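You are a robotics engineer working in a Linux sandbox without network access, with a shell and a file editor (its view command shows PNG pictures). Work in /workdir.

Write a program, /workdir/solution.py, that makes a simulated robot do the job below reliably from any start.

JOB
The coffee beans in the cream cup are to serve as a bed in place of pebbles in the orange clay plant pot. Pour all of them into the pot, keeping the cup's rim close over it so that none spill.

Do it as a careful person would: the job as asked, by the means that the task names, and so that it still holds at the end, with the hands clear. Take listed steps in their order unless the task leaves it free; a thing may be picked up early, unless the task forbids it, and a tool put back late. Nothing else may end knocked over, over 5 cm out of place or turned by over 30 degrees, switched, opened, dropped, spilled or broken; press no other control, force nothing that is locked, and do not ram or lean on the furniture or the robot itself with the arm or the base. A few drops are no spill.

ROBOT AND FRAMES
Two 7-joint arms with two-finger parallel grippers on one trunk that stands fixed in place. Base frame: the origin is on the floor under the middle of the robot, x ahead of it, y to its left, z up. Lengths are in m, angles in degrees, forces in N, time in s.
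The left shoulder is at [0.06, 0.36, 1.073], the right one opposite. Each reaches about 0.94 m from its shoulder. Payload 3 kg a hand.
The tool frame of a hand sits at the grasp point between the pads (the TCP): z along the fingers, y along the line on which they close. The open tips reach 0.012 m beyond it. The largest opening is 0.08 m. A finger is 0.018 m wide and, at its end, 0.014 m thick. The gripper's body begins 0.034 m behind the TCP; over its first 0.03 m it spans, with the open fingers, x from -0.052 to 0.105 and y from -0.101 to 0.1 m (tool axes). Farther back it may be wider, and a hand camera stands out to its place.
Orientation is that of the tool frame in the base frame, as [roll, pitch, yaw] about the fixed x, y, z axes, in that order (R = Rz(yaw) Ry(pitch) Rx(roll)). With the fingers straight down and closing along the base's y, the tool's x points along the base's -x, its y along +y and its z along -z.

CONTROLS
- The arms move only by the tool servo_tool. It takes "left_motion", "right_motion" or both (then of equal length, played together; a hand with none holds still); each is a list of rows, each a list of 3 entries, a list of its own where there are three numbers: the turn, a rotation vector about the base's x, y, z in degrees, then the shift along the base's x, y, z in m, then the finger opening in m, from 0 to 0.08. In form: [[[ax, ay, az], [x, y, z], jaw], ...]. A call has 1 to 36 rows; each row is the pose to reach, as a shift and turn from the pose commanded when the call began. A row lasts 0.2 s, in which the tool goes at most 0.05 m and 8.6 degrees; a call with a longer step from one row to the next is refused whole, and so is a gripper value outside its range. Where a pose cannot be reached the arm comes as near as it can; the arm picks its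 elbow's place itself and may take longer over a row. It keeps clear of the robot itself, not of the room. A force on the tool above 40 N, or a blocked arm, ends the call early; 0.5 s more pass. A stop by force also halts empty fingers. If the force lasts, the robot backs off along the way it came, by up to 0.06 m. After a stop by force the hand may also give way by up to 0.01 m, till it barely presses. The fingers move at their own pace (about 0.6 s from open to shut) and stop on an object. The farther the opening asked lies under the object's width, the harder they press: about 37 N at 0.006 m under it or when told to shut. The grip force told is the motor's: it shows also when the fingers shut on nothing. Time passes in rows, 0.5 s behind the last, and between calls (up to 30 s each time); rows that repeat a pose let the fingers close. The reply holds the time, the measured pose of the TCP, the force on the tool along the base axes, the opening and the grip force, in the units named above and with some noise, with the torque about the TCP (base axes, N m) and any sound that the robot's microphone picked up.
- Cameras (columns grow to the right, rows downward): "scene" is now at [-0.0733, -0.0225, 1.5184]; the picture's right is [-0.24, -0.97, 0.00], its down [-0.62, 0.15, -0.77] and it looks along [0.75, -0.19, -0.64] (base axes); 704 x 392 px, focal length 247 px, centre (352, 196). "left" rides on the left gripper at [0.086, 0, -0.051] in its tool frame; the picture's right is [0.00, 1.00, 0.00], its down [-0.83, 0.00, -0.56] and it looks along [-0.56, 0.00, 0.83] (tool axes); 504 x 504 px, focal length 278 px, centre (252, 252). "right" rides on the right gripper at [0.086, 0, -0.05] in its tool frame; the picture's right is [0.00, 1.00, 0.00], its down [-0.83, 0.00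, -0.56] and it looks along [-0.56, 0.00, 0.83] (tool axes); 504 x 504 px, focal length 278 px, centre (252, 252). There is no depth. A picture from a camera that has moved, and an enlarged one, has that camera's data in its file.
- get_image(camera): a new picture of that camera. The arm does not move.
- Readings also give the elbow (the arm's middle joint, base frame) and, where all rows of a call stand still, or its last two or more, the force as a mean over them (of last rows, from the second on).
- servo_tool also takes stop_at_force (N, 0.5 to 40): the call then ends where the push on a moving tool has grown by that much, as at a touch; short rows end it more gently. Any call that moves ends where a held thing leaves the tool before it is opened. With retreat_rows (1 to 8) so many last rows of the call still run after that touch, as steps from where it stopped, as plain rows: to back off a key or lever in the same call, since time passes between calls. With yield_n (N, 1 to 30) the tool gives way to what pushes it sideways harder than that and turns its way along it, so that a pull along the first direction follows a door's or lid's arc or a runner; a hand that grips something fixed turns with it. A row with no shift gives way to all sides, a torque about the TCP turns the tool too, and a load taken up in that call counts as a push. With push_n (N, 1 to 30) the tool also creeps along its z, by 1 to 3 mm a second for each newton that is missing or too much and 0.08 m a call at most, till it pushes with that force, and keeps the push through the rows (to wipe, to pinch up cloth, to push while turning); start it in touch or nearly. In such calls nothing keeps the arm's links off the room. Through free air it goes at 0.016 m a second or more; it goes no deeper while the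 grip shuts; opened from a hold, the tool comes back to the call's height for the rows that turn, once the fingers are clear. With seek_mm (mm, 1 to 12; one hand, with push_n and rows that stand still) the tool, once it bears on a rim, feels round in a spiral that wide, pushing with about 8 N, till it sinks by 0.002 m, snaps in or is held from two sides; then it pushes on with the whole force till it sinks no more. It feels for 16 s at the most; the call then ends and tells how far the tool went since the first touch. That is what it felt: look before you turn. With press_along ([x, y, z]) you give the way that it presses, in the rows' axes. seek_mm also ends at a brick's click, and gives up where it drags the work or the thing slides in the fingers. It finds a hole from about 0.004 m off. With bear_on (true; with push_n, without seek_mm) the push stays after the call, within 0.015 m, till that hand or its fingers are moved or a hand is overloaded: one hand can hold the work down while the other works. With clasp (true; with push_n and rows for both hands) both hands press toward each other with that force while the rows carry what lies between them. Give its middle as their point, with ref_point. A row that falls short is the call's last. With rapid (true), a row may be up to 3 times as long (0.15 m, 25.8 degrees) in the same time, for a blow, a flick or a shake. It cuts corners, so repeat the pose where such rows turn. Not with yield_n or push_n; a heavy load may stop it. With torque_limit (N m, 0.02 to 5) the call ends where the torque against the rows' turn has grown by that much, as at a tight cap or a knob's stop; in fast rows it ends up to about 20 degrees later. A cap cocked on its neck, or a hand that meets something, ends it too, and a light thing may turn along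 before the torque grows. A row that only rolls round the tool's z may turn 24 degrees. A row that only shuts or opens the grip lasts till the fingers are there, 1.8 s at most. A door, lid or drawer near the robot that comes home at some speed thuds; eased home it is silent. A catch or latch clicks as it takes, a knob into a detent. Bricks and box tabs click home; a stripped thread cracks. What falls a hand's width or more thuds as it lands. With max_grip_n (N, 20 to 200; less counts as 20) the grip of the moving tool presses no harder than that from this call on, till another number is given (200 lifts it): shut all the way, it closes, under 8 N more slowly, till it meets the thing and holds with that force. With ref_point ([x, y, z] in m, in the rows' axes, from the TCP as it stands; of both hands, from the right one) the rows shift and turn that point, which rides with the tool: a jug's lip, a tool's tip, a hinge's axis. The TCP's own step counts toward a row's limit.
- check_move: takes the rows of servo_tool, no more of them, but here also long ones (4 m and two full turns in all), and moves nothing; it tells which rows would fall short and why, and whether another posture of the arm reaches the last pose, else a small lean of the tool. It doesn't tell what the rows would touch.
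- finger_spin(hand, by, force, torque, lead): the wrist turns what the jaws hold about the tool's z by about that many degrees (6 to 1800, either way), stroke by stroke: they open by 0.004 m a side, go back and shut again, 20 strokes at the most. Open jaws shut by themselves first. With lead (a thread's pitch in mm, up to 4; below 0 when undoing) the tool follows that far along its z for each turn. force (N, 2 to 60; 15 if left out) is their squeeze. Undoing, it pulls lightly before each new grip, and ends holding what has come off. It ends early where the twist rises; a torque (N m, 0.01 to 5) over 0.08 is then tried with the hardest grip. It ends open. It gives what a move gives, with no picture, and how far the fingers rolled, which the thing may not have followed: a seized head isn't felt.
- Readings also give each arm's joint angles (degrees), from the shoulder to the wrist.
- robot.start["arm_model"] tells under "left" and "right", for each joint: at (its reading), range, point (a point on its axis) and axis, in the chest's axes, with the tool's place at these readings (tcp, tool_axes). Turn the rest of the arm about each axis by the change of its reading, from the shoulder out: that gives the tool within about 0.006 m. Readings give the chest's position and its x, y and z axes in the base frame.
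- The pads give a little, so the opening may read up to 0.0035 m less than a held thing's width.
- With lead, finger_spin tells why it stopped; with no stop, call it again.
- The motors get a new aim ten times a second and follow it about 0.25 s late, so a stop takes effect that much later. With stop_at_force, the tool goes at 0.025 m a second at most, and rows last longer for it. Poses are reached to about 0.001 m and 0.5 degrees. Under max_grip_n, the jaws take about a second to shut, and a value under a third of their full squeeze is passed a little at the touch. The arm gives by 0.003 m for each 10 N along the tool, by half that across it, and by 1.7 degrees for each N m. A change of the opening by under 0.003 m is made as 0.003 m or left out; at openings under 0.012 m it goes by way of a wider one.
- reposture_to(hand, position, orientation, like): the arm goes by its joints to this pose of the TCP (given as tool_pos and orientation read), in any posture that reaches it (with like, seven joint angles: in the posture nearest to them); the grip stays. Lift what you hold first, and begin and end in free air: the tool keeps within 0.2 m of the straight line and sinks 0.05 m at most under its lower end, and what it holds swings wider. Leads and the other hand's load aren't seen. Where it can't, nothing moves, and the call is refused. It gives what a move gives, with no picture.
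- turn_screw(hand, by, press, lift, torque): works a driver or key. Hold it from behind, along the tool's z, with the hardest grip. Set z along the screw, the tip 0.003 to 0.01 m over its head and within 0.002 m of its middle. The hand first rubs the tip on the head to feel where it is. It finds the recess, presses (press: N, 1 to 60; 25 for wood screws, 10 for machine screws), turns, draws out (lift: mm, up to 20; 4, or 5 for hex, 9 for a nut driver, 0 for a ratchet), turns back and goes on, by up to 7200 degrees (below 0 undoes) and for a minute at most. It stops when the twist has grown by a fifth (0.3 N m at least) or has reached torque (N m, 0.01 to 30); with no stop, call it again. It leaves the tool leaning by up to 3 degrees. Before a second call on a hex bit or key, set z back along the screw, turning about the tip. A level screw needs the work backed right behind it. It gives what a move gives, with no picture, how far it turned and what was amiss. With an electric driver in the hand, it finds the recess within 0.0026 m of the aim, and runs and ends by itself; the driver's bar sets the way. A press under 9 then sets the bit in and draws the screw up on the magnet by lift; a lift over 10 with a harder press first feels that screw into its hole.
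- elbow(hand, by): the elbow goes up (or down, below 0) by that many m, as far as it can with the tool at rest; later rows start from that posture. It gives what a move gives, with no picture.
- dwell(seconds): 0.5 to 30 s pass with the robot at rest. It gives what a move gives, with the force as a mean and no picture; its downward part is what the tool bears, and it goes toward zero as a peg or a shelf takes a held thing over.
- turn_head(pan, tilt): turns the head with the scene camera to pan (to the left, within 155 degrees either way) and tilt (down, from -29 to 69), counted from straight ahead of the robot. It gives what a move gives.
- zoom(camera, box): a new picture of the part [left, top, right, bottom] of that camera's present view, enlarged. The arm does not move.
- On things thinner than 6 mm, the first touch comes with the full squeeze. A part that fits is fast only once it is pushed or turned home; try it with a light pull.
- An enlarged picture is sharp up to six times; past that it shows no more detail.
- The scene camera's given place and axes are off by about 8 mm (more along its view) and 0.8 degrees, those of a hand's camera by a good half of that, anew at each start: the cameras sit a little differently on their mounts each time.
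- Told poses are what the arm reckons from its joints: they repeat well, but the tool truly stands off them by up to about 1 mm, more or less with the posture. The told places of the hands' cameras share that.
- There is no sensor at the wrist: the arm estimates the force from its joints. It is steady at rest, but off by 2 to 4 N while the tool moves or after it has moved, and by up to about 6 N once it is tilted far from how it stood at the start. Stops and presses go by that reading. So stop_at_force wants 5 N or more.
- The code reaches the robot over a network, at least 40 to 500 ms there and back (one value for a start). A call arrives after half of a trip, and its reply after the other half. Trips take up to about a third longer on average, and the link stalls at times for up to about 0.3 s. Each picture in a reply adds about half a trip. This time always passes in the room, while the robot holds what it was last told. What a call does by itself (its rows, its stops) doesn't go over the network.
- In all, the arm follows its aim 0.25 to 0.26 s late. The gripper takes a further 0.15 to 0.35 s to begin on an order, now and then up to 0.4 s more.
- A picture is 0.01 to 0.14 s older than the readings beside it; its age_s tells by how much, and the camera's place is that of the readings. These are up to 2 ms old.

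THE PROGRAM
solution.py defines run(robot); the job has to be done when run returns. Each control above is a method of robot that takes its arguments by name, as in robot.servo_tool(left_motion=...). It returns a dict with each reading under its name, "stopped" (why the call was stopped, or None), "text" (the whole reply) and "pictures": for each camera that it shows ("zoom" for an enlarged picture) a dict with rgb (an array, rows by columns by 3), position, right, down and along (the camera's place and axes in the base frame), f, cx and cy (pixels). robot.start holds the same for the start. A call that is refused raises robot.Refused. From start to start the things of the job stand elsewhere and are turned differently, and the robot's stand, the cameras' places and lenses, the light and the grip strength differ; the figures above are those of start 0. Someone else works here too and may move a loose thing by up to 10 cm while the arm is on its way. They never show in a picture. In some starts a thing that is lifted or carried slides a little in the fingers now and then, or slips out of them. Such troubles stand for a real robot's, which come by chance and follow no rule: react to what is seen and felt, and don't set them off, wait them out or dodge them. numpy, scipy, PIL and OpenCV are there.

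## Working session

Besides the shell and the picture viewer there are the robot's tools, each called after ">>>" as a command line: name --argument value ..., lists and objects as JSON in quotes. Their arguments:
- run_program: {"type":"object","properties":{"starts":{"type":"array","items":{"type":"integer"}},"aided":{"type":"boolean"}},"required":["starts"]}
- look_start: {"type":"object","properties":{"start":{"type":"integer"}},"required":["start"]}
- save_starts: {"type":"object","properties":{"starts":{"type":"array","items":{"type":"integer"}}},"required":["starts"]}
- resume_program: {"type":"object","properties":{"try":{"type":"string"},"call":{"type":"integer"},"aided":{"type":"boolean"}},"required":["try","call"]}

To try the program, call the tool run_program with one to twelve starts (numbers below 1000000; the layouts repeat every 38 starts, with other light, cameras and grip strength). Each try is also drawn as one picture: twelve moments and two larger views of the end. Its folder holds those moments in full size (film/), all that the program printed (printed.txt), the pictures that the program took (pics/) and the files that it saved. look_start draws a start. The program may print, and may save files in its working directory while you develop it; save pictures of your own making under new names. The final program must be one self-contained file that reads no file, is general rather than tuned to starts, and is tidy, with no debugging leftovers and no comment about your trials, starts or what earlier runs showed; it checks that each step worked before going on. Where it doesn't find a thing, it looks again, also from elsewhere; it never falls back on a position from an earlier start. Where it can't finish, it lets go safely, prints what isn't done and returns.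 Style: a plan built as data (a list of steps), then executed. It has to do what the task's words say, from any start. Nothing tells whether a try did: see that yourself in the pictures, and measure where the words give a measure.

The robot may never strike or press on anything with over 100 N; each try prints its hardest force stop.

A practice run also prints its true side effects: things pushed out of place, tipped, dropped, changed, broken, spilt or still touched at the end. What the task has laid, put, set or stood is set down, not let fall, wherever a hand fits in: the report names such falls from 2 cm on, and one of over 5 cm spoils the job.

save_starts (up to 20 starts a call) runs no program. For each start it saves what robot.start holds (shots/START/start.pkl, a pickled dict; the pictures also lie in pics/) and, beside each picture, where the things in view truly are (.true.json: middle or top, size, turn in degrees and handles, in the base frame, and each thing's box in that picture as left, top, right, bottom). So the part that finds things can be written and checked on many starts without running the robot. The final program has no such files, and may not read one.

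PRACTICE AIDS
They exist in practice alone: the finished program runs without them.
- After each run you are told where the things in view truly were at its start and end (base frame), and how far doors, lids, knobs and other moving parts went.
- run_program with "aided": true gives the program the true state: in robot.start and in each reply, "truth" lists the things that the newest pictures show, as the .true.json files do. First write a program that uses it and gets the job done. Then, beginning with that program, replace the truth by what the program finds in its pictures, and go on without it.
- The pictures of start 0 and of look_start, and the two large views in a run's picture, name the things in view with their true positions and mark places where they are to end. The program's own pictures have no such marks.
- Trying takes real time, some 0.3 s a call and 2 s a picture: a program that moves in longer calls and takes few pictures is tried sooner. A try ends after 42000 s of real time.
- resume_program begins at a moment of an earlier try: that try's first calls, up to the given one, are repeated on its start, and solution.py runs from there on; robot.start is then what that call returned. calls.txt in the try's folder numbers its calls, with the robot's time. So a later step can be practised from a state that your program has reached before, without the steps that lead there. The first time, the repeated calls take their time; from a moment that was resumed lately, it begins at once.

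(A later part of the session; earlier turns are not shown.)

>>> run_program --starts '[39,40,41,42,43,46,47,48,51,69]' --aided true

```text
start 39: the program ran to its end; ended at 64 s after 43 calls; force stops 0; side effects: none; picture: runs/006_start39/film.png
truly, at the start (base frame, m): coffee bean cup middle [0.757, -0.112, 1.0], turned -47.0 degrees; clay pot middle [0.645, -0.02, 1.004], turned 105.0 degrees; lags drawer middle [0.665, 0.422, 1.37], slid to 0.0 (shut 0.0, open 0.11); brads drawer middle [0.724, 0.362, 1.37], slid to 0.0 (shut 0.0, open 0.11); spacers drawer middle [0.665, 0.422, 1.312], slid to 0.0 (shut 0.0, open 0.11); o-rings drawer middle [0.724, 0.362, 1.312], slid to 0.0 (shut 0.0, open 0.11); cotters drawer middle [0.784, 0.303, 1.37], slid to 0.0 (shut 0.0, open 0.11); green anchors drawer middle [0.665, 0.422, 1.254], slid to 0.0 (shut 0.0, open 0.11); grommets drawer middle [0.724, 0.362, 1.254], slid to -0.0 (shut 0.0, open 0.11); yellow wire nuts drawer middle [0.784, 0.303, 1.312], slid to 0.0 (shut 0.0, open 0.11); clips drawer middle [0.784, 0.303, 1.254], slid to 0.0 (shut 0.0, open 0.11); plugs drawer middle [0.665, 0.422, 1.196], slid to 0.0 (shut 0.0, open 0.11); wing nuts drawer middle [0.724, 0.362, 1.196], slid to 0.0 (shut 0.0, open 0.11); wall anchor middle [0.686, 0.445, 1.247], turned -42.0 degrees; rivets drawer middle [0.843, 0.244, 1.37], slid to 0.0 (shut 0.0, open 0.11); catches drawer middle [0.843, 0.244, 1.312], slid to 0.0 (shut 0.0, open 0.11)
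truly, at the end (base frame, m): coffee bean cup middle [0.757, -0.112, 1.0], turned -47.0 degrees; clay pot middle [0.645, -0.02, 1.004], turned 105.0 degrees; first aid cabinet door middle [0.289, 0.712, 1.48], turned to 0.0 degrees (shut 0.0, open 105.0); red wire nuts drawer middle [0.665, 0.422, 1.428], slid to 0.0 (shut 0.0, open 0.11); lags drawer middle [0.665, 0.422, 1.37], slid to 0.0 (shut 0.0, open 0.11); lock nuts drawer middle [0.665, 0.422, 1.486], slid to 0.0 (shut 0.0, open 0.11); spacers drawer middle [0.665, 0.422, 1.312], slid to 0.0 (shut 0.0, open 0.11); green anchors drawer middle [0.665, 0.422, 1.254], slid to 0.0 (shut 0.0, open 0.11); staples drawer middle [0.962, 0.125, 1.196], slid to 0.0 (shut 0.0, open 0.11); studs drawer middle [0.962, 0.125, 1.254], slid to 0.0 (shut 0.0, open 0.11); white anchors drawer middle [0.724, 0.362, 1.428], slid to 0.0 (shut 0.0, open 0.11); dowels drawer middle [0.962, 0.125, 1.138], slid to 0.0 (shut 0.0, open 0.11); brads drawer middle [0.724, 0.362, 1.37], slid to 0.0 (shut 0.0, open 0.11); shims drawer middle [0.724, 0.362, 1.486], slid to 0.0 (shut 0.0, open 0.11); edge banding middle [0.702, 0.142, 0.978], turned -71.0 degrees; pipe caps drawer middle [0.962, 0.125, 1.312], slid to 0.0 (shut 0.0, open 0.11)
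truly, parts that move: lags drawer slides from 0 (shut) to 110 (open) mm: 0 at the start, 0 to 0 on the way, 0 at the end; brads drawer slides from 0 (shut) to 110 (open) mm: 0 at the start, 0 to 0 on the way, 0 at the end; spacers drawer slides from 0 (shut) to 110 (open) mm: 0 at the start, 0 to 0 on the way, 0 at the end; o-rings drawer slides from 0 (shut) to 110 (open) mm: 0 at the start, 0 to 0 on the way, 0 at the end; cotters drawer slides from 0 (shut) to 110 (open) mm: 0 at the start, 0 to 0 on the way, 0 at the end; green anchors drawer slides from 0 (shut) to 110 (open) mm: 0 at the start, 0 to 0 on the way, 0 at the end; grommets drawer slides from 0 (shut) to 110 (open) mm: -0 at the start, -0 to -0 on the way, -0 at the end; yellow wire nuts drawer slides from 0 (shut) to 110 (open) mm: 0 at the start, 0 to 0 on the way, 0 at the end

start 40: the program ran to its end; ended at 72 s after 43 calls; force stops 0; side effects: clay pot was pushed out of place; picture: runs/006_start40/film.png
truly, at the start (base frame, m): coffee bean cup middle [0.811, -0.104, 1.0], turned 174.0 degrees; clay pot middle [0.66, 0.15, 1.004], turned 153.0 degrees; lags drawer middle [0.665, 0.422, 1.37], slid to 0.0 (shut 0.0, open 0.11); spacers drawer middle [0.665, 0.422, 1.312], slid to 0.0 (shut 0.0, open 0.11); green anchors drawer middle [0.665, 0.422, 1.254], slid to 0.0 (shut 0.0, open 0.11); o-rings drawer middle [0.724, 0.362, 1.312], slid to 0.0 (shut 0.0, open 0.11); shims drawer middle [0.724, 0.362, 1.486], slid to 0.0 (shut 0.0, open 0.11); grommets drawer middle [0.724, 0.362, 1.254], slid to -0.0 (shut 0.0, open 0.11); plugs drawer middle [0.665, 0.422, 1.196], slid to 0.0 (shut 0.0, open 0.11); yellow wire nuts drawer middle [0.784, 0.303, 1.312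], slid to 0.0 (shut 0.0, open 0.11); wing nuts drawer middle [0.724, 0.362, 1.196], slid to 0.0 (shut 0.0, open 0.11); blue anchors drawer middle [0.784, 0.303, 1.486], slid to 0.0 (shut 0.0, open 0.11); grey wire nuts drawer middle [0.665, 0.422, 1.138], slid to -0.0 (shut 0.0, open 0.11); clips drawer middle [0.784, 0.303, 1.254], slid to 0.0 (shut 0.0, open 0.11); toggles drawer middle [0.724, 0.362, 1.138], slid to 0.0 (shut 0.0, open 0.11); bumpers drawer middle [0.784, 0.303, 1.196], slid to -0.0 (shut 0.0, open 0.11)
truly, at the end (base frame, m): coffee bean cup middle [0.834, -0.123, 1.006], turned 167.0 degrees; clay pot middle [0.593, 0.291, 1.004], turned 151.0 degrees; staples drawer middle [0.962, 0.125, 1.196], slid to 0.0 (shut 0.0, open 0.11); studs drawer middle [0.962, 0.125, 1.254], slid to 0.0 (shut 0.0, open 0.11); tacks drawer middle [0.903, 0.184, 1.196], slid to 0.0 (shut 0.0, open 0.11); seals drawer middle [0.903, 0.184, 1.254], slid to 0.0 (shut 0.0, open 0.11); dowels drawer middle [0.962, 0.125, 1.138], slid to 0.0 (shut 0.0, open 0.11); long bolts drawer middle [0.903, 0.184, 1.138], slid to 0.0 (shut 0.0, open 0.11); pipe caps drawer middle [0.962, 0.125, 1.312], slid to 0.0 (shut 0.0, open 0.11); fuses drawer middle [0.903, 0.184, 1.312], slid to -0.0 (shut 0.0, open 0.11); glides drawer middle [0.843, 0.244, 1.196], slid to 0.0 (shut 0.0, open 0.11); short bolts drawer middle [0.843, 0.244, 1.254], slid to 0.0 (shut 0.0, open 0.11); springs drawer middle [0.962, 0.125, 1.37], slid to 0.0 (shut 0.0, open 0.11); bits drawer middle [0.843, 0.244, 1.138], slid to -0.0 (shut 0.0, open 0.11); odds drawer middle [0.903, 0.184, 1.37], slid to 0.0 (shut 0.0, open 0.11); catches drawer middle [0.843, 0.244, 1.312], slid to 0.0 (shut 0.0, open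 0.11)
truly, parts that move: lags drawer slides from 0 (shut) to 110 (open) mm: 0 at the start, 0 to 0 on the way, 0 at the end; spacers drawer slides from 0 (shut) to 110 (open) mm: 0 at the start, 0 to 0 on the way, 0 at the end; green anchors drawer slides from 0 (shut) to 110 (open) mm: 0 at the start, 0 to 0 on the way, 0 at the end; o-rings drawer slides from 0 (shut) to 110 (open) mm: 0 at the start, 0 to 0 on the way, 0 at the end; shims drawer slides from 0 (shut) to 110 (open) mm: 0 at the start, 0 to 0 on the way, 0 at the end; grommets drawer slides from 0 (shut) to 110 (open) mm: -0 at the start, -0 to -0 on the way, -0 at the end; plugs drawer slides from 0 (shut) to 110 (open) mm: 0 at the start, 0 to 0 on the way, 0 at the end; yellow wire nuts drawer slides from 0 (shut) to 110 (open) mm: 0 at the start, 0 to 0 on the way, 0 at the end

start 41: the program ran to its end; ended at 73 s after 43 calls; force stops 0; side effects: bean cup is still touched; picture: runs/006_start41/film.png
truly, at the start (base frame, m): coffee bean cup middle [0.81, -0.001, 1.0], turned -55.0 degrees; clay pot middle [0.6, 0.2, 1.004], turned -93.0 degrees; lags drawer middle [0.7, 0.457, 1.37], slid to 0.0 (shut 0.0, open 0.11); spacers drawer middle [0.7, 0.457, 1.312], slid to 0.0 (shut 0.0, open 0.11); green anchors drawer middle [0.7, 0.457, 1.254], slid to 0.0 (shut 0.0, open 0.11); brads drawer middle [0.76, 0.398, 1.37], slid to 0.0 (shut 0.0, open 0.11); o-rings drawer middle [0.76, 0.398, 1.312], slid to 0.0 (shut 0.0, open 0.11); grommets drawer middle [0.76, 0.398, 1.254], slid to -0.0 (shut 0.0, open 0.11); plugs drawer middle [0.7, 0.457, 1.196], slid to 0.0 (shut 0.0, open 0.11); cotters drawer middle [0.819, 0.339, 1.37], slid to 0.0 (shut 0.0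, open 0.11); wing nuts drawer middle [0.76, 0.398, 1.196], slid to 0.0 (shut 0.0, open 0.11); yellow wire nuts drawer middle [0.819, 0.339, 1.312], slid to 0.0 (shut 0.0, open 0.11); grey wire nuts drawer middle [0.7, 0.457, 1.138], slid to -0.0 (shut 0.0, open 0.11); clips drawer middle [0.819, 0.339, 1.254], slid to 0.0 (shut 0.0, open 0.11); toggles drawer middle [0.76, 0.398, 1.138], slid to 0.0 (shut 0.0, open 0.11); bumpers drawer middle [0.819, 0.339, 1.196], slid to -0.0 (shut 0.0, open 0.11)
truly, at the end (base frame, m): coffee bean cup middle [0.714, 0.016, 1.168], turned -50.0 degrees; clay pot middle [0.6, 0.2, 1.004], turned -93.0 degrees; tacks drawer middle [0.938, 0.22, 1.196], slid to 0.0 (shut 0.0, open 0.11); seals drawer middle [0.938, 0.22, 1.254], slid to 0.0 (shut 0.0, open 0.11); glides drawer middle [0.879, 0.279, 1.196], slid to 0.0 (shut 0.0, open 0.11); long bolts drawer middle [0.938, 0.22, 1.138], slid to 0.0 (shut 0.0, open 0.11); short bolts drawer middle [0.879, 0.279, 1.254], slid to 0.0 (shut 0.0, open 0.11); fuses drawer middle [0.938, 0.22, 1.312], slid to -0.0 (shut 0.0, open 0.11); staples drawer middle [0.997, 0.16, 1.196], slid to 0.0 (shut 0.0, open 0.11); bits drawer middle [0.879, 0.279, 1.138], slid to -0.0 (shut 0.0, open 0.11); studs drawer middle [0.997, 0.16, 1.254], slid to 0.0 (shut 0.0, open 0.11); catches drawer middle [0.879, 0.279, 1.312], slid to 0.0 (shut 0.0, open 0.11); edge banding middle [0.789, 0.229, 0.978], turned -71.0 degrees; dowels drawer middle [0.997, 0.16, 1.138], slid to 0.0 (shut 0.0, open 0.11); pipe caps drawer middle [0.997, 0.16, 1.312], slid to 0.0 (shut 0.0, open 0.11); bumpers drawer middle [0.819, 0.339, 1.196], slid to -0.0 (shut 0.0, open 0.11)
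truly, parts that move: lags drawer slides from 0 (shut) to 110 (open) mm: 0 at the start, 0 to 0 on the way, 0 at the end; spacers drawer slides from 0 (shut) to 110 (open) mm: 0 at the start, 0 to 0 on the way, 0 at the end; green anchors drawer slides from 0 (shut) to 110 (open) mm: 0 at the start, 0 to 0 on the way, 0 at the end; brads drawer slides from 0 (shut) to 110 (open) mm: 0 at the start, 0 to 0 on the way, 0 at the end; o-rings drawer slides from 0 (shut) to 110 (open) mm: 0 at the start, 0 to 0 on the way, 0 at the end; grommets drawer slides from 0 (shut) to 110 (open) mm: -0 at the start, -0 to -0 on the way, -0 at the end; plugs drawer slides from 0 (shut) to 110 (open) mm: 0 at the start, 0 to 0 on the way, 0 at the end; cotters drawer slides from 0 (shut) to 110 (open) mm: 0 at the start, 0 to 0 on the way, 0 at the end

start 42: the program ran to its end; ended at 76 s after 43 calls; force stops 0; side effects: none; picture: runs/006_start42/film.png
truly, at the start (base frame, m): coffee bean cup middle [0.722, -0.062, 1.0], turned -18.0 degrees; clay pot middle [0.492, 0.243, 1.004], turned 32.0 degrees; lags drawer middle [0.594, 0.422, 1.37], slid to 0.0 (shut 0.0, open 0.11); spacers drawer middle [0.594, 0.422, 1.312], slid to 0.0 (shut 0.0, open 0.11); brads drawer middle [0.654, 0.362, 1.37], slid to 0.0 (shut 0.0, open 0.11); green anchors drawer middle [0.594, 0.422, 1.254], slid to 0.0 (shut 0.0, open 0.11); o-rings drawer middle [0.654, 0.362, 1.312], slid to 0.0 (shut 0.0, open 0.11); grommet middle [0.644, 0.346, 1.245], turned -42.0 degrees; grommets drawer middle [0.654, 0.362, 1.254], slid to -0.0 (shut 0.0, open 0.11); shims drawer middle [0.654, 0.362, 1.486], slid to 0.0 (shut 0.0, open 0.11); plugs drawer middle [0.594,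 0.422, 1.196], slid to 0.0 (shut 0.0, open 0.11); cotters drawer middle [0.713, 0.303, 1.37], slid to 0.0 (shut 0.0, open 0.11); yellow wire nuts drawer middle [0.713, 0.303, 1.312], slid to 0.0 (shut 0.0, open 0.11); eyes drawer middle [0.713, 0.303, 1.428], slid to 0.0 (shut 0.0, open 0.11); wing nuts drawer middle [0.654, 0.362, 1.196], slid to 0.0 (shut 0.0, open 0.11); wire nut middle [0.562, 0.394, 1.139], turned -53.0 degrees
truly, at the end (base frame, m): coffee bean cup middle [0.724, -0.062, 1.0], turned -27.0 degrees; clay pot middle [0.492, 0.243, 1.004], turned 32.0 degrees; red wire nuts drawer middle [0.594, 0.422, 1.428], slid to 0.0 (shut 0.0, open 0.11); lags drawer middle [0.594, 0.422, 1.37], slid to 0.0 (shut 0.0, open 0.11); tacks drawer middle [0.832, 0.184, 1.196], slid to 0.0 (shut 0.0, open 0.11); seals drawer middle [0.832, 0.184, 1.254], slid to 0.0 (shut 0.0, open 0.11); long bolts drawer middle [0.832, 0.184, 1.138], slid to 0.0 (shut 0.0, open 0.11); staples drawer middle [0.891, 0.125, 1.196], slid to 0.0 (shut 0.0, open 0.11); studs drawer middle [0.891, 0.125, 1.254], slid to 0.0 (shut 0.0, open 0.11); spacers drawer middle [0.594, 0.422, 1.312], slid to 0.0 (shut 0.0, open 0.11); glides drawer middle [0.773, 0.244, 1.196], slid to 0.0 (shut 0.0, open 0.11); dowels drawer middle [0.891, 0.125, 1.138], slid to 0.0 (shut 0.0, open 0.11); fuses drawer middle [0.832, 0.184, 1.312], slid to -0.0 (shut 0.0, open 0.11); short bolts drawer middle [0.773, 0.244, 1.254], slid to 0.0 (shut 0.0, open 0.11); bits drawer middle [0.773, 0.244, 1.138], slid to -0.0 (shut 0.0, open 0.11); pipe caps drawer middle [0.891, 0.125, 1.312], slid to 0.0 (shut 0.0, open 0.11)
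truly, parts that move: lags drawer slides from 0 (shut) to 110 (open) mm: 0 at the start, 0 to 0 on the way, 0 at the end; spacers drawer slides from 0 (shut) to 110 (open) mm: 0 at the start, 0 to 0 on the way, 0 at the end; brads drawer slides from 0 (shut) to 110 (open) mm: 0 at the start, 0 to 0 on the way, 0 at the end; green anchors drawer slides from 0 (shut) to 110 (open) mm: 0 at the start, 0 to 0 on the way, 0 at the end; o-rings drawer slides from 0 (shut) to 110 (open) mm: 0 at the start, 0 to 0 on the way, 0 at the end; grommets drawer slides from 0 (shut) to 110 (open) mm: -0 at the start, -0 to -0 on the way, -0 at the end; shims drawer slides from 0 (shut) to 110 (open) mm: 0 at the start, 0 to 0 on the way, 0 at the end; plugs drawer slides from 0 (shut) to 110 (open) mm: 0 at the start, 0 to 0 on the way, 0 at the end

start 43: the program ran to its end; ended at 64 s after 43 calls; force stops 0; side effects: back door leaf is still touched; picture: runs/006_start43/film.png
truly, at the start (base frame, m): coffee bean cup middle [0.657, -0.648, 1.0], turned 54.0 degrees; clay pot middle [0.531, -0.38, 1.004], turned -177.0 degrees; spacers drawer middle [0.768, -0.172, 1.312], slid to 0.0 (shut 0.0, open 0.11); lags drawer middle [0.768, -0.172, 1.37], slid to 0.0 (shut 0.0, open 0.11); green anchors drawer middle [0.768, -0.172, 1.254], slid to 0.0 (shut 0.0, open 0.11); red wire nuts drawer middle [0.768, -0.172, 1.428], slid to 0.0 (shut 0.0, open 0.11); plugs drawer middle [0.768, -0.172, 1.196], slid to 0.0 (shut 0.0, open 0.11); lock nuts drawer middle [0.768, -0.172, 1.486], slid to 0.0 (shut 0.0, open 0.11); o-rings drawer middle [0.768, -0.256, 1.312], slid to 0.0 (shut 0.0, open 0.11); wire nut middle [0.763, -0.17, 1.139], turned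 -94.0 degrees; brads drawer middle [0.768, -0.256, 1.37], slid to 0.0 (shut 0.0, open 0.11); grey wire nuts drawer middle [0.768, -0.172, 1.138], slid to -0.0 (shut 0.0, open 0.11); grommets drawer middle [0.768, -0.256, 1.254], slid to -0.0 (shut 0.0, open 0.11); catches drawer middle [0.768, -0.424, 1.312], slid to 0.0 (shut 0.0, open 0.11); rivets drawer middle [0.768, -0.424, 1.37], slid to 0.0 (shut 0.0, open 0.11); fuses drawer middle [0.768, -0.508, 1.312], slid to -0.0 (shut 0.0, open 0.11)
truly, at the end (base frame, m): coffee bean cup middle [0.662, -0.641, 1.0], turned 45.0 degrees; clay pot middle [0.531, -0.38, 1.004], turned -177.0 degrees; staples drawer middle [0.768, -0.592, 1.196], slid to 0.0 (shut 0.0, open 0.11); studs drawer middle [0.768, -0.592, 1.254], slid to 0.0 (shut 0.0, open 0.11); dowels drawer middle [0.768, -0.592, 1.138], slid to 0.0 (shut 0.0, open 0.11); pipe caps drawer middle [0.768, -0.592, 1.312], slid to 0.0 (shut 0.0, open 0.11); tacks drawer middle [0.768, -0.508, 1.196], slid to 0.0 (shut 0.0, open 0.11); springs drawer middle [0.768, -0.592, 1.37], slid to 0.0 (shut 0.0, open 0.11); seals drawer middle [0.768, -0.508, 1.254], slid to 0.0 (shut 0.0, open 0.11); long bolts drawer middle [0.768, -0.508, 1.138], slid to 0.0 (shut 0.0, open 0.11); fuses drawer middle [0.768, -0.508, 1.312], slid to -0.0 (shut 0.0, open 0.11); washers drawer middle [0.768, -0.592, 1.428], slid to 0.0 (shut 0.0, open 0.11); odds drawer middle [0.768, -0.508, 1.37], slid to 0.0 (shut 0.0, open 0.11); glides drawer middle [0.768, -0.424, 1.196], slid to 0.0 (shut 0.0, open 0.11); short bolts drawer middle [0.768, -0.424, 1.254], slid to 0.0 (shut 0.0, open 0.11); bits drawer middle [0.768, -0.424, 1.138], slid to -0.0 (shut 0.0, open 0.11)
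truly, parts that move: spacers drawer slides from 0 (shut) to 110 (open) mm: 0 at the start, 0 to 0 on the way, 0 at the end; lags drawer slides from 0 (shut) to 110 (open) mm: 0 at the start, 0 to 0 on the way, 0 at the end; green anchors drawer slides from 0 (shut) to 110 (open) mm: 0 at the start, 0 to 0 on the way, 0 at the end; red wire nuts drawer slides from 0 (shut) to 110 (open) mm: 0 at the start, 0 to 0 on the way, 0 at the end; plugs drawer slides from 0 (shut) to 110 (open) mm: 0 at the start, 0 to 0 on the way, 0 at the end; lock nuts drawer slides from 0 (shut) to 110 (open) mm: 0 at the start, 0 to 0 on the way, 0 at the end; o-rings drawer slides from 0 (shut) to 110 (open) mm: 0 at the start, 0 to 0 on the way, 0 at the end; brads drawer slides from 0 (shut) to 110 (open) mm: 0 at the start, 0 to 0 on the way, 0 at the end

start 46: the program ran to its end; ended at 70 s after 43 calls; force stops 0; side effects: none; picture: runs/006_start46/film.png
truly, at the start (base frame, m): coffee bean cup middle [0.773, -0.03, 1.0], turned 46.0 degrees; clay pot middle [0.504, 0.015, 1.004], turned -46.0 degrees; spacers drawer middle [0.63, 0.386, 1.312], slid to 0.0 (shut 0.0, open 0.11); green anchors drawer middle [0.63, 0.386, 1.254], slid to 0.0 (shut 0.0, open 0.11); o-rings drawer middle [0.689, 0.327, 1.312], slid to 0.0 (shut 0.0, open 0.11); wood plug middle [0.613, 0.377, 1.189], turned -43.0 degrees; grommets drawer middle [0.689, 0.327, 1.254], slid to -0.0 (shut 0.0, open 0.11); plugs drawer middle [0.63, 0.386, 1.196], slid to 0.0 (shut 0.0, open 0.11); white anchors drawer middle [0.689, 0.327, 1.428], slid to 0.0 (shut 0.0, open 0.11); wire nut middle [0.598, 0.358, 1.139], turned -53.0 degrees; wing nuts drawer middle [0.689, 0.327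, 1.196], slid to 0.0 (shut 0.0, open 0.11); yellow wire nuts drawer middle [0.748, 0.268, 1.312], slid to 0.0 (shut 0.0, open 0.11); cotters drawer middle [0.748, 0.268, 1.37], slid to 0.0 (shut 0.0, open 0.11); grey wire nuts drawer middle [0.63, 0.386, 1.138], slid to -0.0 (shut 0.0, open 0.11); clips drawer middle [0.748, 0.268, 1.254], slid to 0.0 (shut 0.0, open 0.11); eyes drawer middle [0.748, 0.268, 1.428], slid to 0.0 (shut 0.0, open 0.11)
truly, at the end (base frame, m): coffee bean cup middle [0.773, -0.031, 1.0], turned 46.0 degrees; clay pot middle [0.504, 0.015, 1.004], turned -46.0 degrees; staples drawer middle [0.927, 0.089, 1.196], slid to 0.0 (shut 0.0, open 0.11); studs drawer middle [0.927, 0.089, 1.254], slid to 0.0 (shut 0.0, open 0.11); wood dowel middle [0.922, 0.086, 1.132], turned -38.0 degrees; tacks drawer middle [0.867, 0.149, 1.196], slid to 0.0 (shut 0.0, open 0.11); seals drawer middle [0.867, 0.149, 1.254], slid to 0.0 (shut 0.0, open 0.11); dowels drawer middle [0.927, 0.089, 1.138], slid to 0.0 (shut 0.0, open 0.11); pipe caps drawer middle [0.927, 0.089, 1.312], slid to 0.0 (shut 0.0, open 0.11); long hex bolt middle [0.861, 0.147, 1.133], turned -42.0 degrees; edge banding middle [0.642, 0.082, 0.978], turned -71.0 degrees; long bolts drawer middle [0.867, 0.149, 1.138], slid to 0.0 (shut 0.0, open 0.11); fuses drawer middle [0.867, 0.149, 1.312], slid to -0.0 (shut 0.0, open 0.11); first aid cabinet door middle [0.254, 0.677, 1.48], turned to 0.0 degrees (shut 0.0, open 105.0); red wire nuts drawer middle [0.63, 0.386, 1.428], slid to 0.0 (shut 0.0, open 0.11); lags drawer middle [0.63, 0.386, 1.37], slid to 0.0 (shut 0.0, open 0.11)
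truly, parts that move: spacers drawer slides from 0 (shut) to 110 (open) mm: 0 at the start, 0 to 0 on the way, 0 at the end; green anchors drawer slides from 0 (shut) to 110 (open) mm: 0 at the start, 0 to 0 on the way, 0 at the end; o-rings drawer slides from 0 (shut) to 110 (open) mm: 0 at the start, 0 to 0 on the way, 0 at the end; grommets drawer slides from 0 (shut) to 110 (open) mm: -0 at the start, -0 to -0 on the way, -0 at the end; plugs drawer slides from 0 (shut) to 110 (open) mm: 0 at the start, 0 to 0 on the way, 0 at the end; white anchors drawer slides from 0 (shut) to 110 (open) mm: 0 at the start, 0 to 0 on the way, 0 at the end; wing nuts drawer slides from 0 (shut) to 110 (open) mm: 0 at the start, 0 to 0 on the way, 0 at the end; yellow wire nuts drawer slides from 0 (shut) to 110 (open) mm: 0 at the start, 0 to 0 on the way, 0 at the end

start 47: the program ran to its end; ended at 65 s after 43 calls; force stops 0; side effects: none; picture: runs/006_start47/film.png
truly, at the start (base frame, m): coffee bean cup middle [0.763, -0.111, 1.0], turned -118.0 degrees; clay pot middle [0.844, -0.01, 1.004], turned 78.0 degrees; cabinet green can middle [0.565, 0.336, 1.022], turned -64.0 degrees; brads drawer middle [0.76, 0.398, 1.37], slid to 0.0 (shut 0.0, open 0.11); o-rings drawer middle [0.76, 0.398, 1.312], slid to 0.0 (shut 0.0, open 0.11); wood putty tub middle [0.653, 0.245, 0.997], turned -38.0 degrees; lags drawer middle [0.7, 0.457, 1.37], slid to 0.0 (shut 0.0, open 0.11); spacers drawer middle [0.7, 0.457, 1.312], slid to 0.0 (shut 0.0, open 0.11); grommets drawer middle [0.76, 0.398, 1.254], slid to -0.0 (shut 0.0, open 0.11); cotters drawer middle [0.819, 0.338, 1.37], slid to 0.0 (shut 0.0, open 0.11); green anchors drawer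 middle [0.7, 0.457, 1.254], slid to 0.0 (shut 0.0, open 0.11); clips drawer middle [0.819, 0.338, 1.254], slid to 0.0 (shut 0.0, open 0.11); wing nuts drawer middle [0.76, 0.398, 1.196], slid to 0.0 (shut 0.0, open 0.11); plugs drawer middle [0.7, 0.457, 1.196], slid to 0.0 (shut 0.0, open 0.11); bumpers drawer middle [0.819, 0.338, 1.196], slid to -0.0 (shut 0.0, open 0.11); short bolts drawer middle [0.879, 0.279, 1.254], slid to 0.0 (shut 0.0, open 0.11)
truly, at the end (base frame, m): coffee bean cup middle [0.763, -0.11, 1.0], turned -119.0 degrees; clay pot middle [0.844, -0.01, 1.004], turned 78.0 degrees; edge banding middle [0.724, 0.164, 0.978], turned -71.0 degrees; first aid cabinet door middle [0.324, 0.748, 1.48], turned to 0.0 degrees (shut 0.0, open 105.0); wood putty tub middle [0.653, 0.245, 0.997], turned -38.0 degrees; top rolling tool chest drawer middle [0.648, 0.125, 0.872], slid to 0.0 (shut 0.0, open 0.375); red wire nuts drawer middle [0.7, 0.457, 1.428], slid to 0.0 (shut 0.0, open 0.11); lags drawer middle [0.7, 0.457, 1.37], slid to 0.0 (shut 0.0, open 0.11); tacks drawer middle [0.938, 0.22, 1.196], slid to 0.0 (shut 0.0, open 0.11); seals drawer middle [0.938, 0.22, 1.254], slid to 0.0 (shut 0.0, open 0.11); staples drawer middle [0.997, 0.16, 1.196], slid to 0.0 (shut 0.0, open 0.11); studs drawer middle [0.997, 0.16, 1.254], slid to 0.0 (shut 0.0, open 0.11); long bolts drawer middle [0.938, 0.22, 1.138], slid to 0.0 (shut 0.0, open 0.11); spacers drawer middle [0.7, 0.457, 1.312], slid to 0.0 (shut 0.0, open 0.11); dowels drawer middle [0.997, 0.16, 1.138], slid to 0.0 (shut 0.0, open 0.11); fuses drawer middle [0.938, 0.22, 1.312], slid to -0.0 (shut 0.0, open 0.11)
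truly, parts that move: brads drawer slides from 0 (shut) to 110 (open) mm: 0 at the start, 0 to 0 on the way, 0 at the end; o-rings drawer slides from 0 (shut) to 110 (open) mm: 0 at the start, 0 to 0 on the way, 0 at the end; lags drawer slides from 0 (shut) to 110 (open) mm: 0 at the start, 0 to 0 on the way, 0 at the end; spacers drawer slides from 0 (shut) to 110 (open) mm: 0 at the start, 0 to 0 on the way, 0 at the end; grommets drawer slides from 0 (shut) to 110 (open) mm: -0 at the start, -0 to -0 on the way, -0 at the end; cotters drawer slides from 0 (shut) to 110 (open) mm: 0 at the start, 0 to 0 on the way, 0 at the end; green anchors drawer slides from 0 (shut) to 110 (open) mm: 0 at the start, 0 to 0 on the way, 0 at the end; clips drawer slides from 0 (shut) to 110 (open) mm: 0 at the start, 0 to 0 on the way, 0 at the end

start 48: the program ran to its end; ended at 78 s after 43 calls; force stops 0; side effects: none; picture: runs/006_start48/film.png
truly, at the start (base frame, m): coffee bean cup middle [0.798, -0.02, 1.0], turned 72.0 degrees; clay pot middle [0.528, 0.168, 1.004], turned -25.0 degrees; lags drawer middle [0.665, 0.422, 1.37], slid to 0.0 (shut 0.0, open 0.11); spacers drawer middle [0.665, 0.422, 1.312], slid to 0.0 (shut 0.0, open 0.11); green anchors drawer middle [0.665, 0.422, 1.254], slid to 0.0 (shut 0.0, open 0.11); lock nuts drawer middle [0.665, 0.422, 1.486], slid to 0.0 (shut 0.0, open 0.11); o-rings drawer middle [0.724, 0.362, 1.312], slid to 0.0 (shut 0.0, open 0.11); wood plug middle [0.648, 0.413, 1.189], turned -43.0 degrees; grommets drawer middle [0.724, 0.362, 1.254], slid to -0.0 (shut 0.0, open 0.11); plugs drawer middle [0.665, 0.422, 1.196], slid to 0.0 (shut 0.0, open 0.11); grommet middle [0.733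, 0.368, 1.245], turned -49.0 degrees; yellow wire nuts drawer middle [0.784, 0.303, 1.312], slid to 0.0 (shut 0.0, open 0.11); wing nuts drawer middle [0.724, 0.362, 1.196], slid to 0.0 (shut 0.0, open 0.11); clips drawer middle [0.784, 0.303, 1.254], slid to 0.0 (shut 0.0, open 0.11); blue anchors drawer middle [0.784, 0.303, 1.486], slid to 0.0 (shut 0.0, open 0.11); grey wire nuts drawer middle [0.665, 0.422, 1.138], slid to -0.0 (shut 0.0, open 0.11)
truly, at the end (base frame, m): coffee bean cup middle [0.798, -0.02, 1.0], turned 72.0 degrees; clay pot middle [0.528, 0.168, 1.004], turned -25.0 degrees; tacks drawer middle [0.903, 0.184, 1.196], slid to 0.0 (shut 0.0, open 0.11); seals drawer middle [0.903, 0.184, 1.254], slid to 0.0 (shut 0.0, open 0.11); long hex bolt middle [0.897, 0.182, 1.133], turned -42.0 degrees; staples drawer middle [0.962, 0.125, 1.196], slid to 0.0 (shut 0.0, open 0.11); long bolts drawer middle [0.903, 0.184, 1.138], slid to 0.0 (shut 0.0, open 0.11); studs drawer middle [0.962, 0.125, 1.254], slid to 0.0 (shut 0.0, open 0.11); fuses drawer middle [0.903, 0.184, 1.312], slid to -0.0 (shut 0.0, open 0.11); glides drawer middle [0.843, 0.244, 1.196], slid to 0.0 (shut 0.0, open 0.11); short bolts drawer middle [0.843, 0.244, 1.254], slid to 0.0 (shut 0.0, open 0.11); wood dowel middle [0.957, 0.121, 1.132], turned -38.0 degrees; dowels drawer middle [0.962, 0.125, 1.138], slid to 0.0 (shut 0.0, open 0.11); pipe caps drawer middle [0.962, 0.125, 1.312], slid to 0.0 (shut 0.0, open 0.11); bits drawer middle [0.843, 0.244, 1.138], slid to -0.0 (shut 0.0, open 0.11); catches drawer middle [0.843, 0.244, 1.312], slid to 0.0 (shut 0.0, open 0.11)
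truly, parts that move: lags drawer slides from 0 (shut) to 110 (open) mm: 0 at the start, 0 to 0 on the way, 0 at the end; spacers drawer slides from 0 (shut) to 110 (open) mm: 0 at the start, 0 to 0 on the way, 0 at the end; green anchors drawer slides from 0 (shut) to 110 (open) mm: 0 at the start, 0 to 0 on the way, 0 at the end; lock nuts drawer slides from 0 (shut) to 110 (open) mm: 0 at the start, 0 to 0 on the way, 0 at the end; o-rings drawer slides from 0 (shut) to 110 (open) mm: 0 at the start, 0 to 0 on the way, 0 at the end; grommets drawer slides from 0 (shut) to 110 (open) mm: -0 at the start, -0 to -0 on the way, -0 at the end; plugs drawer slides from 0 (shut) to 110 (open) mm: 0 at the start, 0 to 0 on the way, 0 at the end; yellow wire nuts drawer slides from 0 (shut) to 110 (open) mm: 0 at the start, 0 to 0 on the way, 0 at the end

start 51: the program ran to its end; ended at 73 s after 43 calls; force stops 0; side effects: none; picture: runs/006_start51/film.png
truly, at the start (base frame, m): coffee bean cup middle [0.611, -0.03, 1.0], turned -155.0 degrees; clay pot middle [0.822, -0.018, 1.004], turned -107.0 degrees; red wire nuts drawer middle [0.665, 0.422, 1.428], slid to 0.0 (shut 0.0, open 0.11); lags drawer middle [0.665, 0.422, 1.37], slid to 0.0 (shut 0.0, open 0.11); white anchors drawer middle [0.724, 0.362, 1.428], slid to 0.0 (shut 0.0, open 0.11); brads drawer middle [0.724, 0.362, 1.37], slid to 0.0 (shut 0.0, open 0.11); lock nuts drawer middle [0.665, 0.422, 1.486], slid to 0.0 (shut 0.0, open 0.11); spacers drawer middle [0.665, 0.422, 1.312], slid to 0.0 (shut 0.0, open 0.11); shims drawer middle [0.724, 0.362, 1.486], slid to 0.0 (shut 0.0, open 0.11); o-rings drawer middle [0.724, 0.362, 1.312], slid to 0.0 (shut 0.0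, open 0.11); cabinet green can middle [0.517, 0.288, 1.022], turned -64.0 degrees; green anchors drawer middle [0.665, 0.422, 1.254], slid to 0.0 (shut 0.0, open 0.11); grommets drawer middle [0.724, 0.362, 1.254], slid to -0.0 (shut 0.0, open 0.11); yellow wire nuts drawer middle [0.784, 0.303, 1.312], slid to 0.0 (shut 0.0, open 0.11)
truly, at the end (base frame, m): coffee bean cup middle [0.615, -0.032, 1.0], turned -160.0 degrees; clay pot middle [0.822, -0.018, 1.004], turned -107.0 degrees; wood putty tub middle [0.605, 0.197, 0.997], turned -38.0 degrees; edge banding middle [0.676, 0.116, 0.978], turned -71.0 degrees; cabinet green can middle [0.517, 0.288, 1.022], turned -64.0 degrees; first aid cabinet door middle [0.289, 0.712, 1.48], turned to 0.0 degrees (shut 0.0, open 105.0); top rolling tool chest drawer middle [0.612, 0.089, 0.872], slid to 0.0 (shut 0.0, open 0.375); red wire nuts drawer middle [0.665, 0.422, 1.428], slid to 0.0 (shut 0.0, open 0.11); lags drawer middle [0.665, 0.422, 1.37], slid to 0.0 (shut 0.0, open 0.11); lock nuts drawer middle [0.665, 0.422, 1.486], slid to 0.0 (shut 0.0, open 0.11); spacers drawer middle [0.665, 0.422, 1.312], slid to 0.0 (shut 0.0, open 0.11); bumpers drawer middle [0.784, 0.303, 1.196], slid to -0.0 (shut 0.0, open 0.11); clips drawer middle [0.784, 0.303, 1.254], slid to 0.0 (shut 0.0, open 0.11); green anchors drawer middle [0.665, 0.422, 1.254], slid to 0.0 (shut 0.0, open 0.11); glides drawer middle [0.843, 0.244, 1.196], slid to 0.0 (shut 0.0, open 0.11); short bolts drawer middle [0.843, 0.244, 1.254], slid to 0.0 (shut 0.0, open 0.11)
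truly, parts that move: red wire nuts drawer slides from 0 (shut) to 110 (open) mm: 0 at the start, 0 to 0 on the way, 0 at the end; lags drawer slides from 0 (shut) to 110 (open) mm: 0 at the start, 0 to 0 on the way, 0 at the end; white anchors drawer slides from 0 (shut) to 110 (open) mm: 0 at the start, 0 to 0 on the way, 0 at the end; brads drawer slides from 0 (shut) to 110 (open) mm: 0 at the start, 0 to 0 on the way, 0 at the end; lock nuts drawer slides from 0 (shut) to 110 (open) mm: 0 at the start, 0 to 0 on the way, 0 at the end; spacers drawer slides from 0 (shut) to 110 (open) mm: 0 at the start, 0 to 0 on the way, 0 at the end; shims drawer slides from 0 (shut) to 110 (open) mm: 0 at the start, 0 to 0 on the way, 0 at the end; o-rings drawer slides from 0 (shut) to 110 (open) mm: 0 at the start, 0 to 0 on the way, 0 at the end

start 69: the program ran to its end; ended at 80 s after 43 calls; force stops 0; side effects: none; picture: runs/006_start69/film.png
truly, at the start (base frame, m): coffee bean cup middle [0.578, -0.152, 1.0], turned -126.0 degrees; clay pot middle [0.523, 0.188, 1.004], turned 170.0 degrees; pipe caps drawer middle [0.718, -0.142, 1.312], slid to 0.0 (shut 0.0, open 0.11); studs drawer middle [0.718, -0.142, 1.254], slid to 0.0 (shut 0.0, open 0.11); washers drawer middle [0.718, -0.142, 1.428], slid to 0.0 (shut 0.0, open 0.11); fuses drawer middle [0.718, -0.058, 1.312], slid to -0.0 (shut 0.0, open 0.11); odds drawer middle [0.718, -0.058, 1.37], slid to 0.0 (shut 0.0, open 0.11); threaded stud middle [0.728, -0.149, 1.246], turned -90.0 degrees; seals drawer middle [0.718, -0.058, 1.254], slid to 0.0 (shut 0.0, open 0.11); small nuts drawer middle [0.718, -0.058, 1.428], slid to 0.0 (shut 0.0, open 0.11); staples drawer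 middle [0.718, -0.142, 1.196], slid to 0.0 (shut 0.0, open 0.11); hooks drawer middle [0.718, -0.142, 1.486], slid to 0.0 (shut 0.0, open 0.11); threaded stud middle [0.756, -0.136, 1.246], turned -89.0 degrees; tacks drawer middle [0.718, -0.058, 1.196], slid to 0.0 (shut 0.0, open 0.11); ties drawer middle [0.718, -0.058, 1.486], slid to 0.0 (shut 0.0, open 0.11); catches drawer middle [0.718, 0.026, 1.312], slid to 0.0 (shut 0.0, open 0.11)
truly, at the end (base frame, m): coffee bean cup middle [0.578, -0.154, 1.0], turned -123.0 degrees; clay pot middle [0.523, 0.188, 1.004], turned 170.0 degrees; staples drawer middle [0.718, -0.142, 1.196], slid to 0.0 (shut 0.0, open 0.11); studs drawer middle [0.718, -0.142, 1.254], slid to 0.0 (shut 0.0, open 0.11); wood dowel middle [0.712, -0.141, 1.132], turned -83.0 degrees; tacks drawer middle [0.718, -0.058, 1.196], slid to 0.0 (shut 0.0, open 0.11); dowels drawer middle [0.718, -0.142, 1.138], slid to 0.0 (shut 0.0, open 0.11); seals drawer middle [0.718, -0.058, 1.254], slid to 0.0 (shut 0.0, open 0.11); long hex bolt middle [0.713, -0.055, 1.133], turned -87.0 degrees; long bolts drawer middle [0.718, -0.058, 1.138], slid to 0.0 (shut 0.0, open 0.11); pipe caps drawer middle [0.718, -0.142, 1.312], slid to 0.0 (shut 0.0, open 0.11); fuses drawer middle [0.718, -0.058, 1.312], slid to -0.0 (shut 0.0, open 0.11); glides drawer middle [0.718, 0.026, 1.196], slid to 0.0 (shut 0.0, open 0.11); wood dowel middle [0.751, -0.144, 1.132], turned -90.0 degrees; short bolts drawer middle [0.718, 0.026, 1.254], slid to 0.0 (shut 0.0, open 0.11); springs drawer middle [0.718, -0.142, 1.37], slid to 0.0 (shut 0.0, open 0.11)
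truly, parts that move: pipe caps drawer slides from 0 (shut) to 110 (open) mm: 0 at the start, 0 to 0 on the way, 0 at the end; studs drawer slides from 0 (shut) to 110 (open) mm: 0 at the start, 0 to 0 on the way, 0 at the end; washers drawer slides from 0 (shut) to 110 (open) mm: 0 at the start, 0 to 0 on the way, 0 at the end; fuses drawer slides from 0 (shut) to 110 (open) mm: -0 at the start, -0 to -0 on the way, -0 at the end; odds drawer slides from 0 (shut) to 110 (open) mm: 0 at the start, 0 to 0 on the way, 0 at the end; seals drawer slides from 0 (shut) to 110 (open) mm: 0 at the start, 0 to 0 on the way, 0 at the end; small nuts drawer slides from 0 (shut) to 110 (open) mm: 0 at the start, 0 to 0 on the way, 0 at the end; staples drawer slides from 0 (shut) to 110 (open) mm: 0 at the start, 0 to 0 on the way, 0 at the end
```

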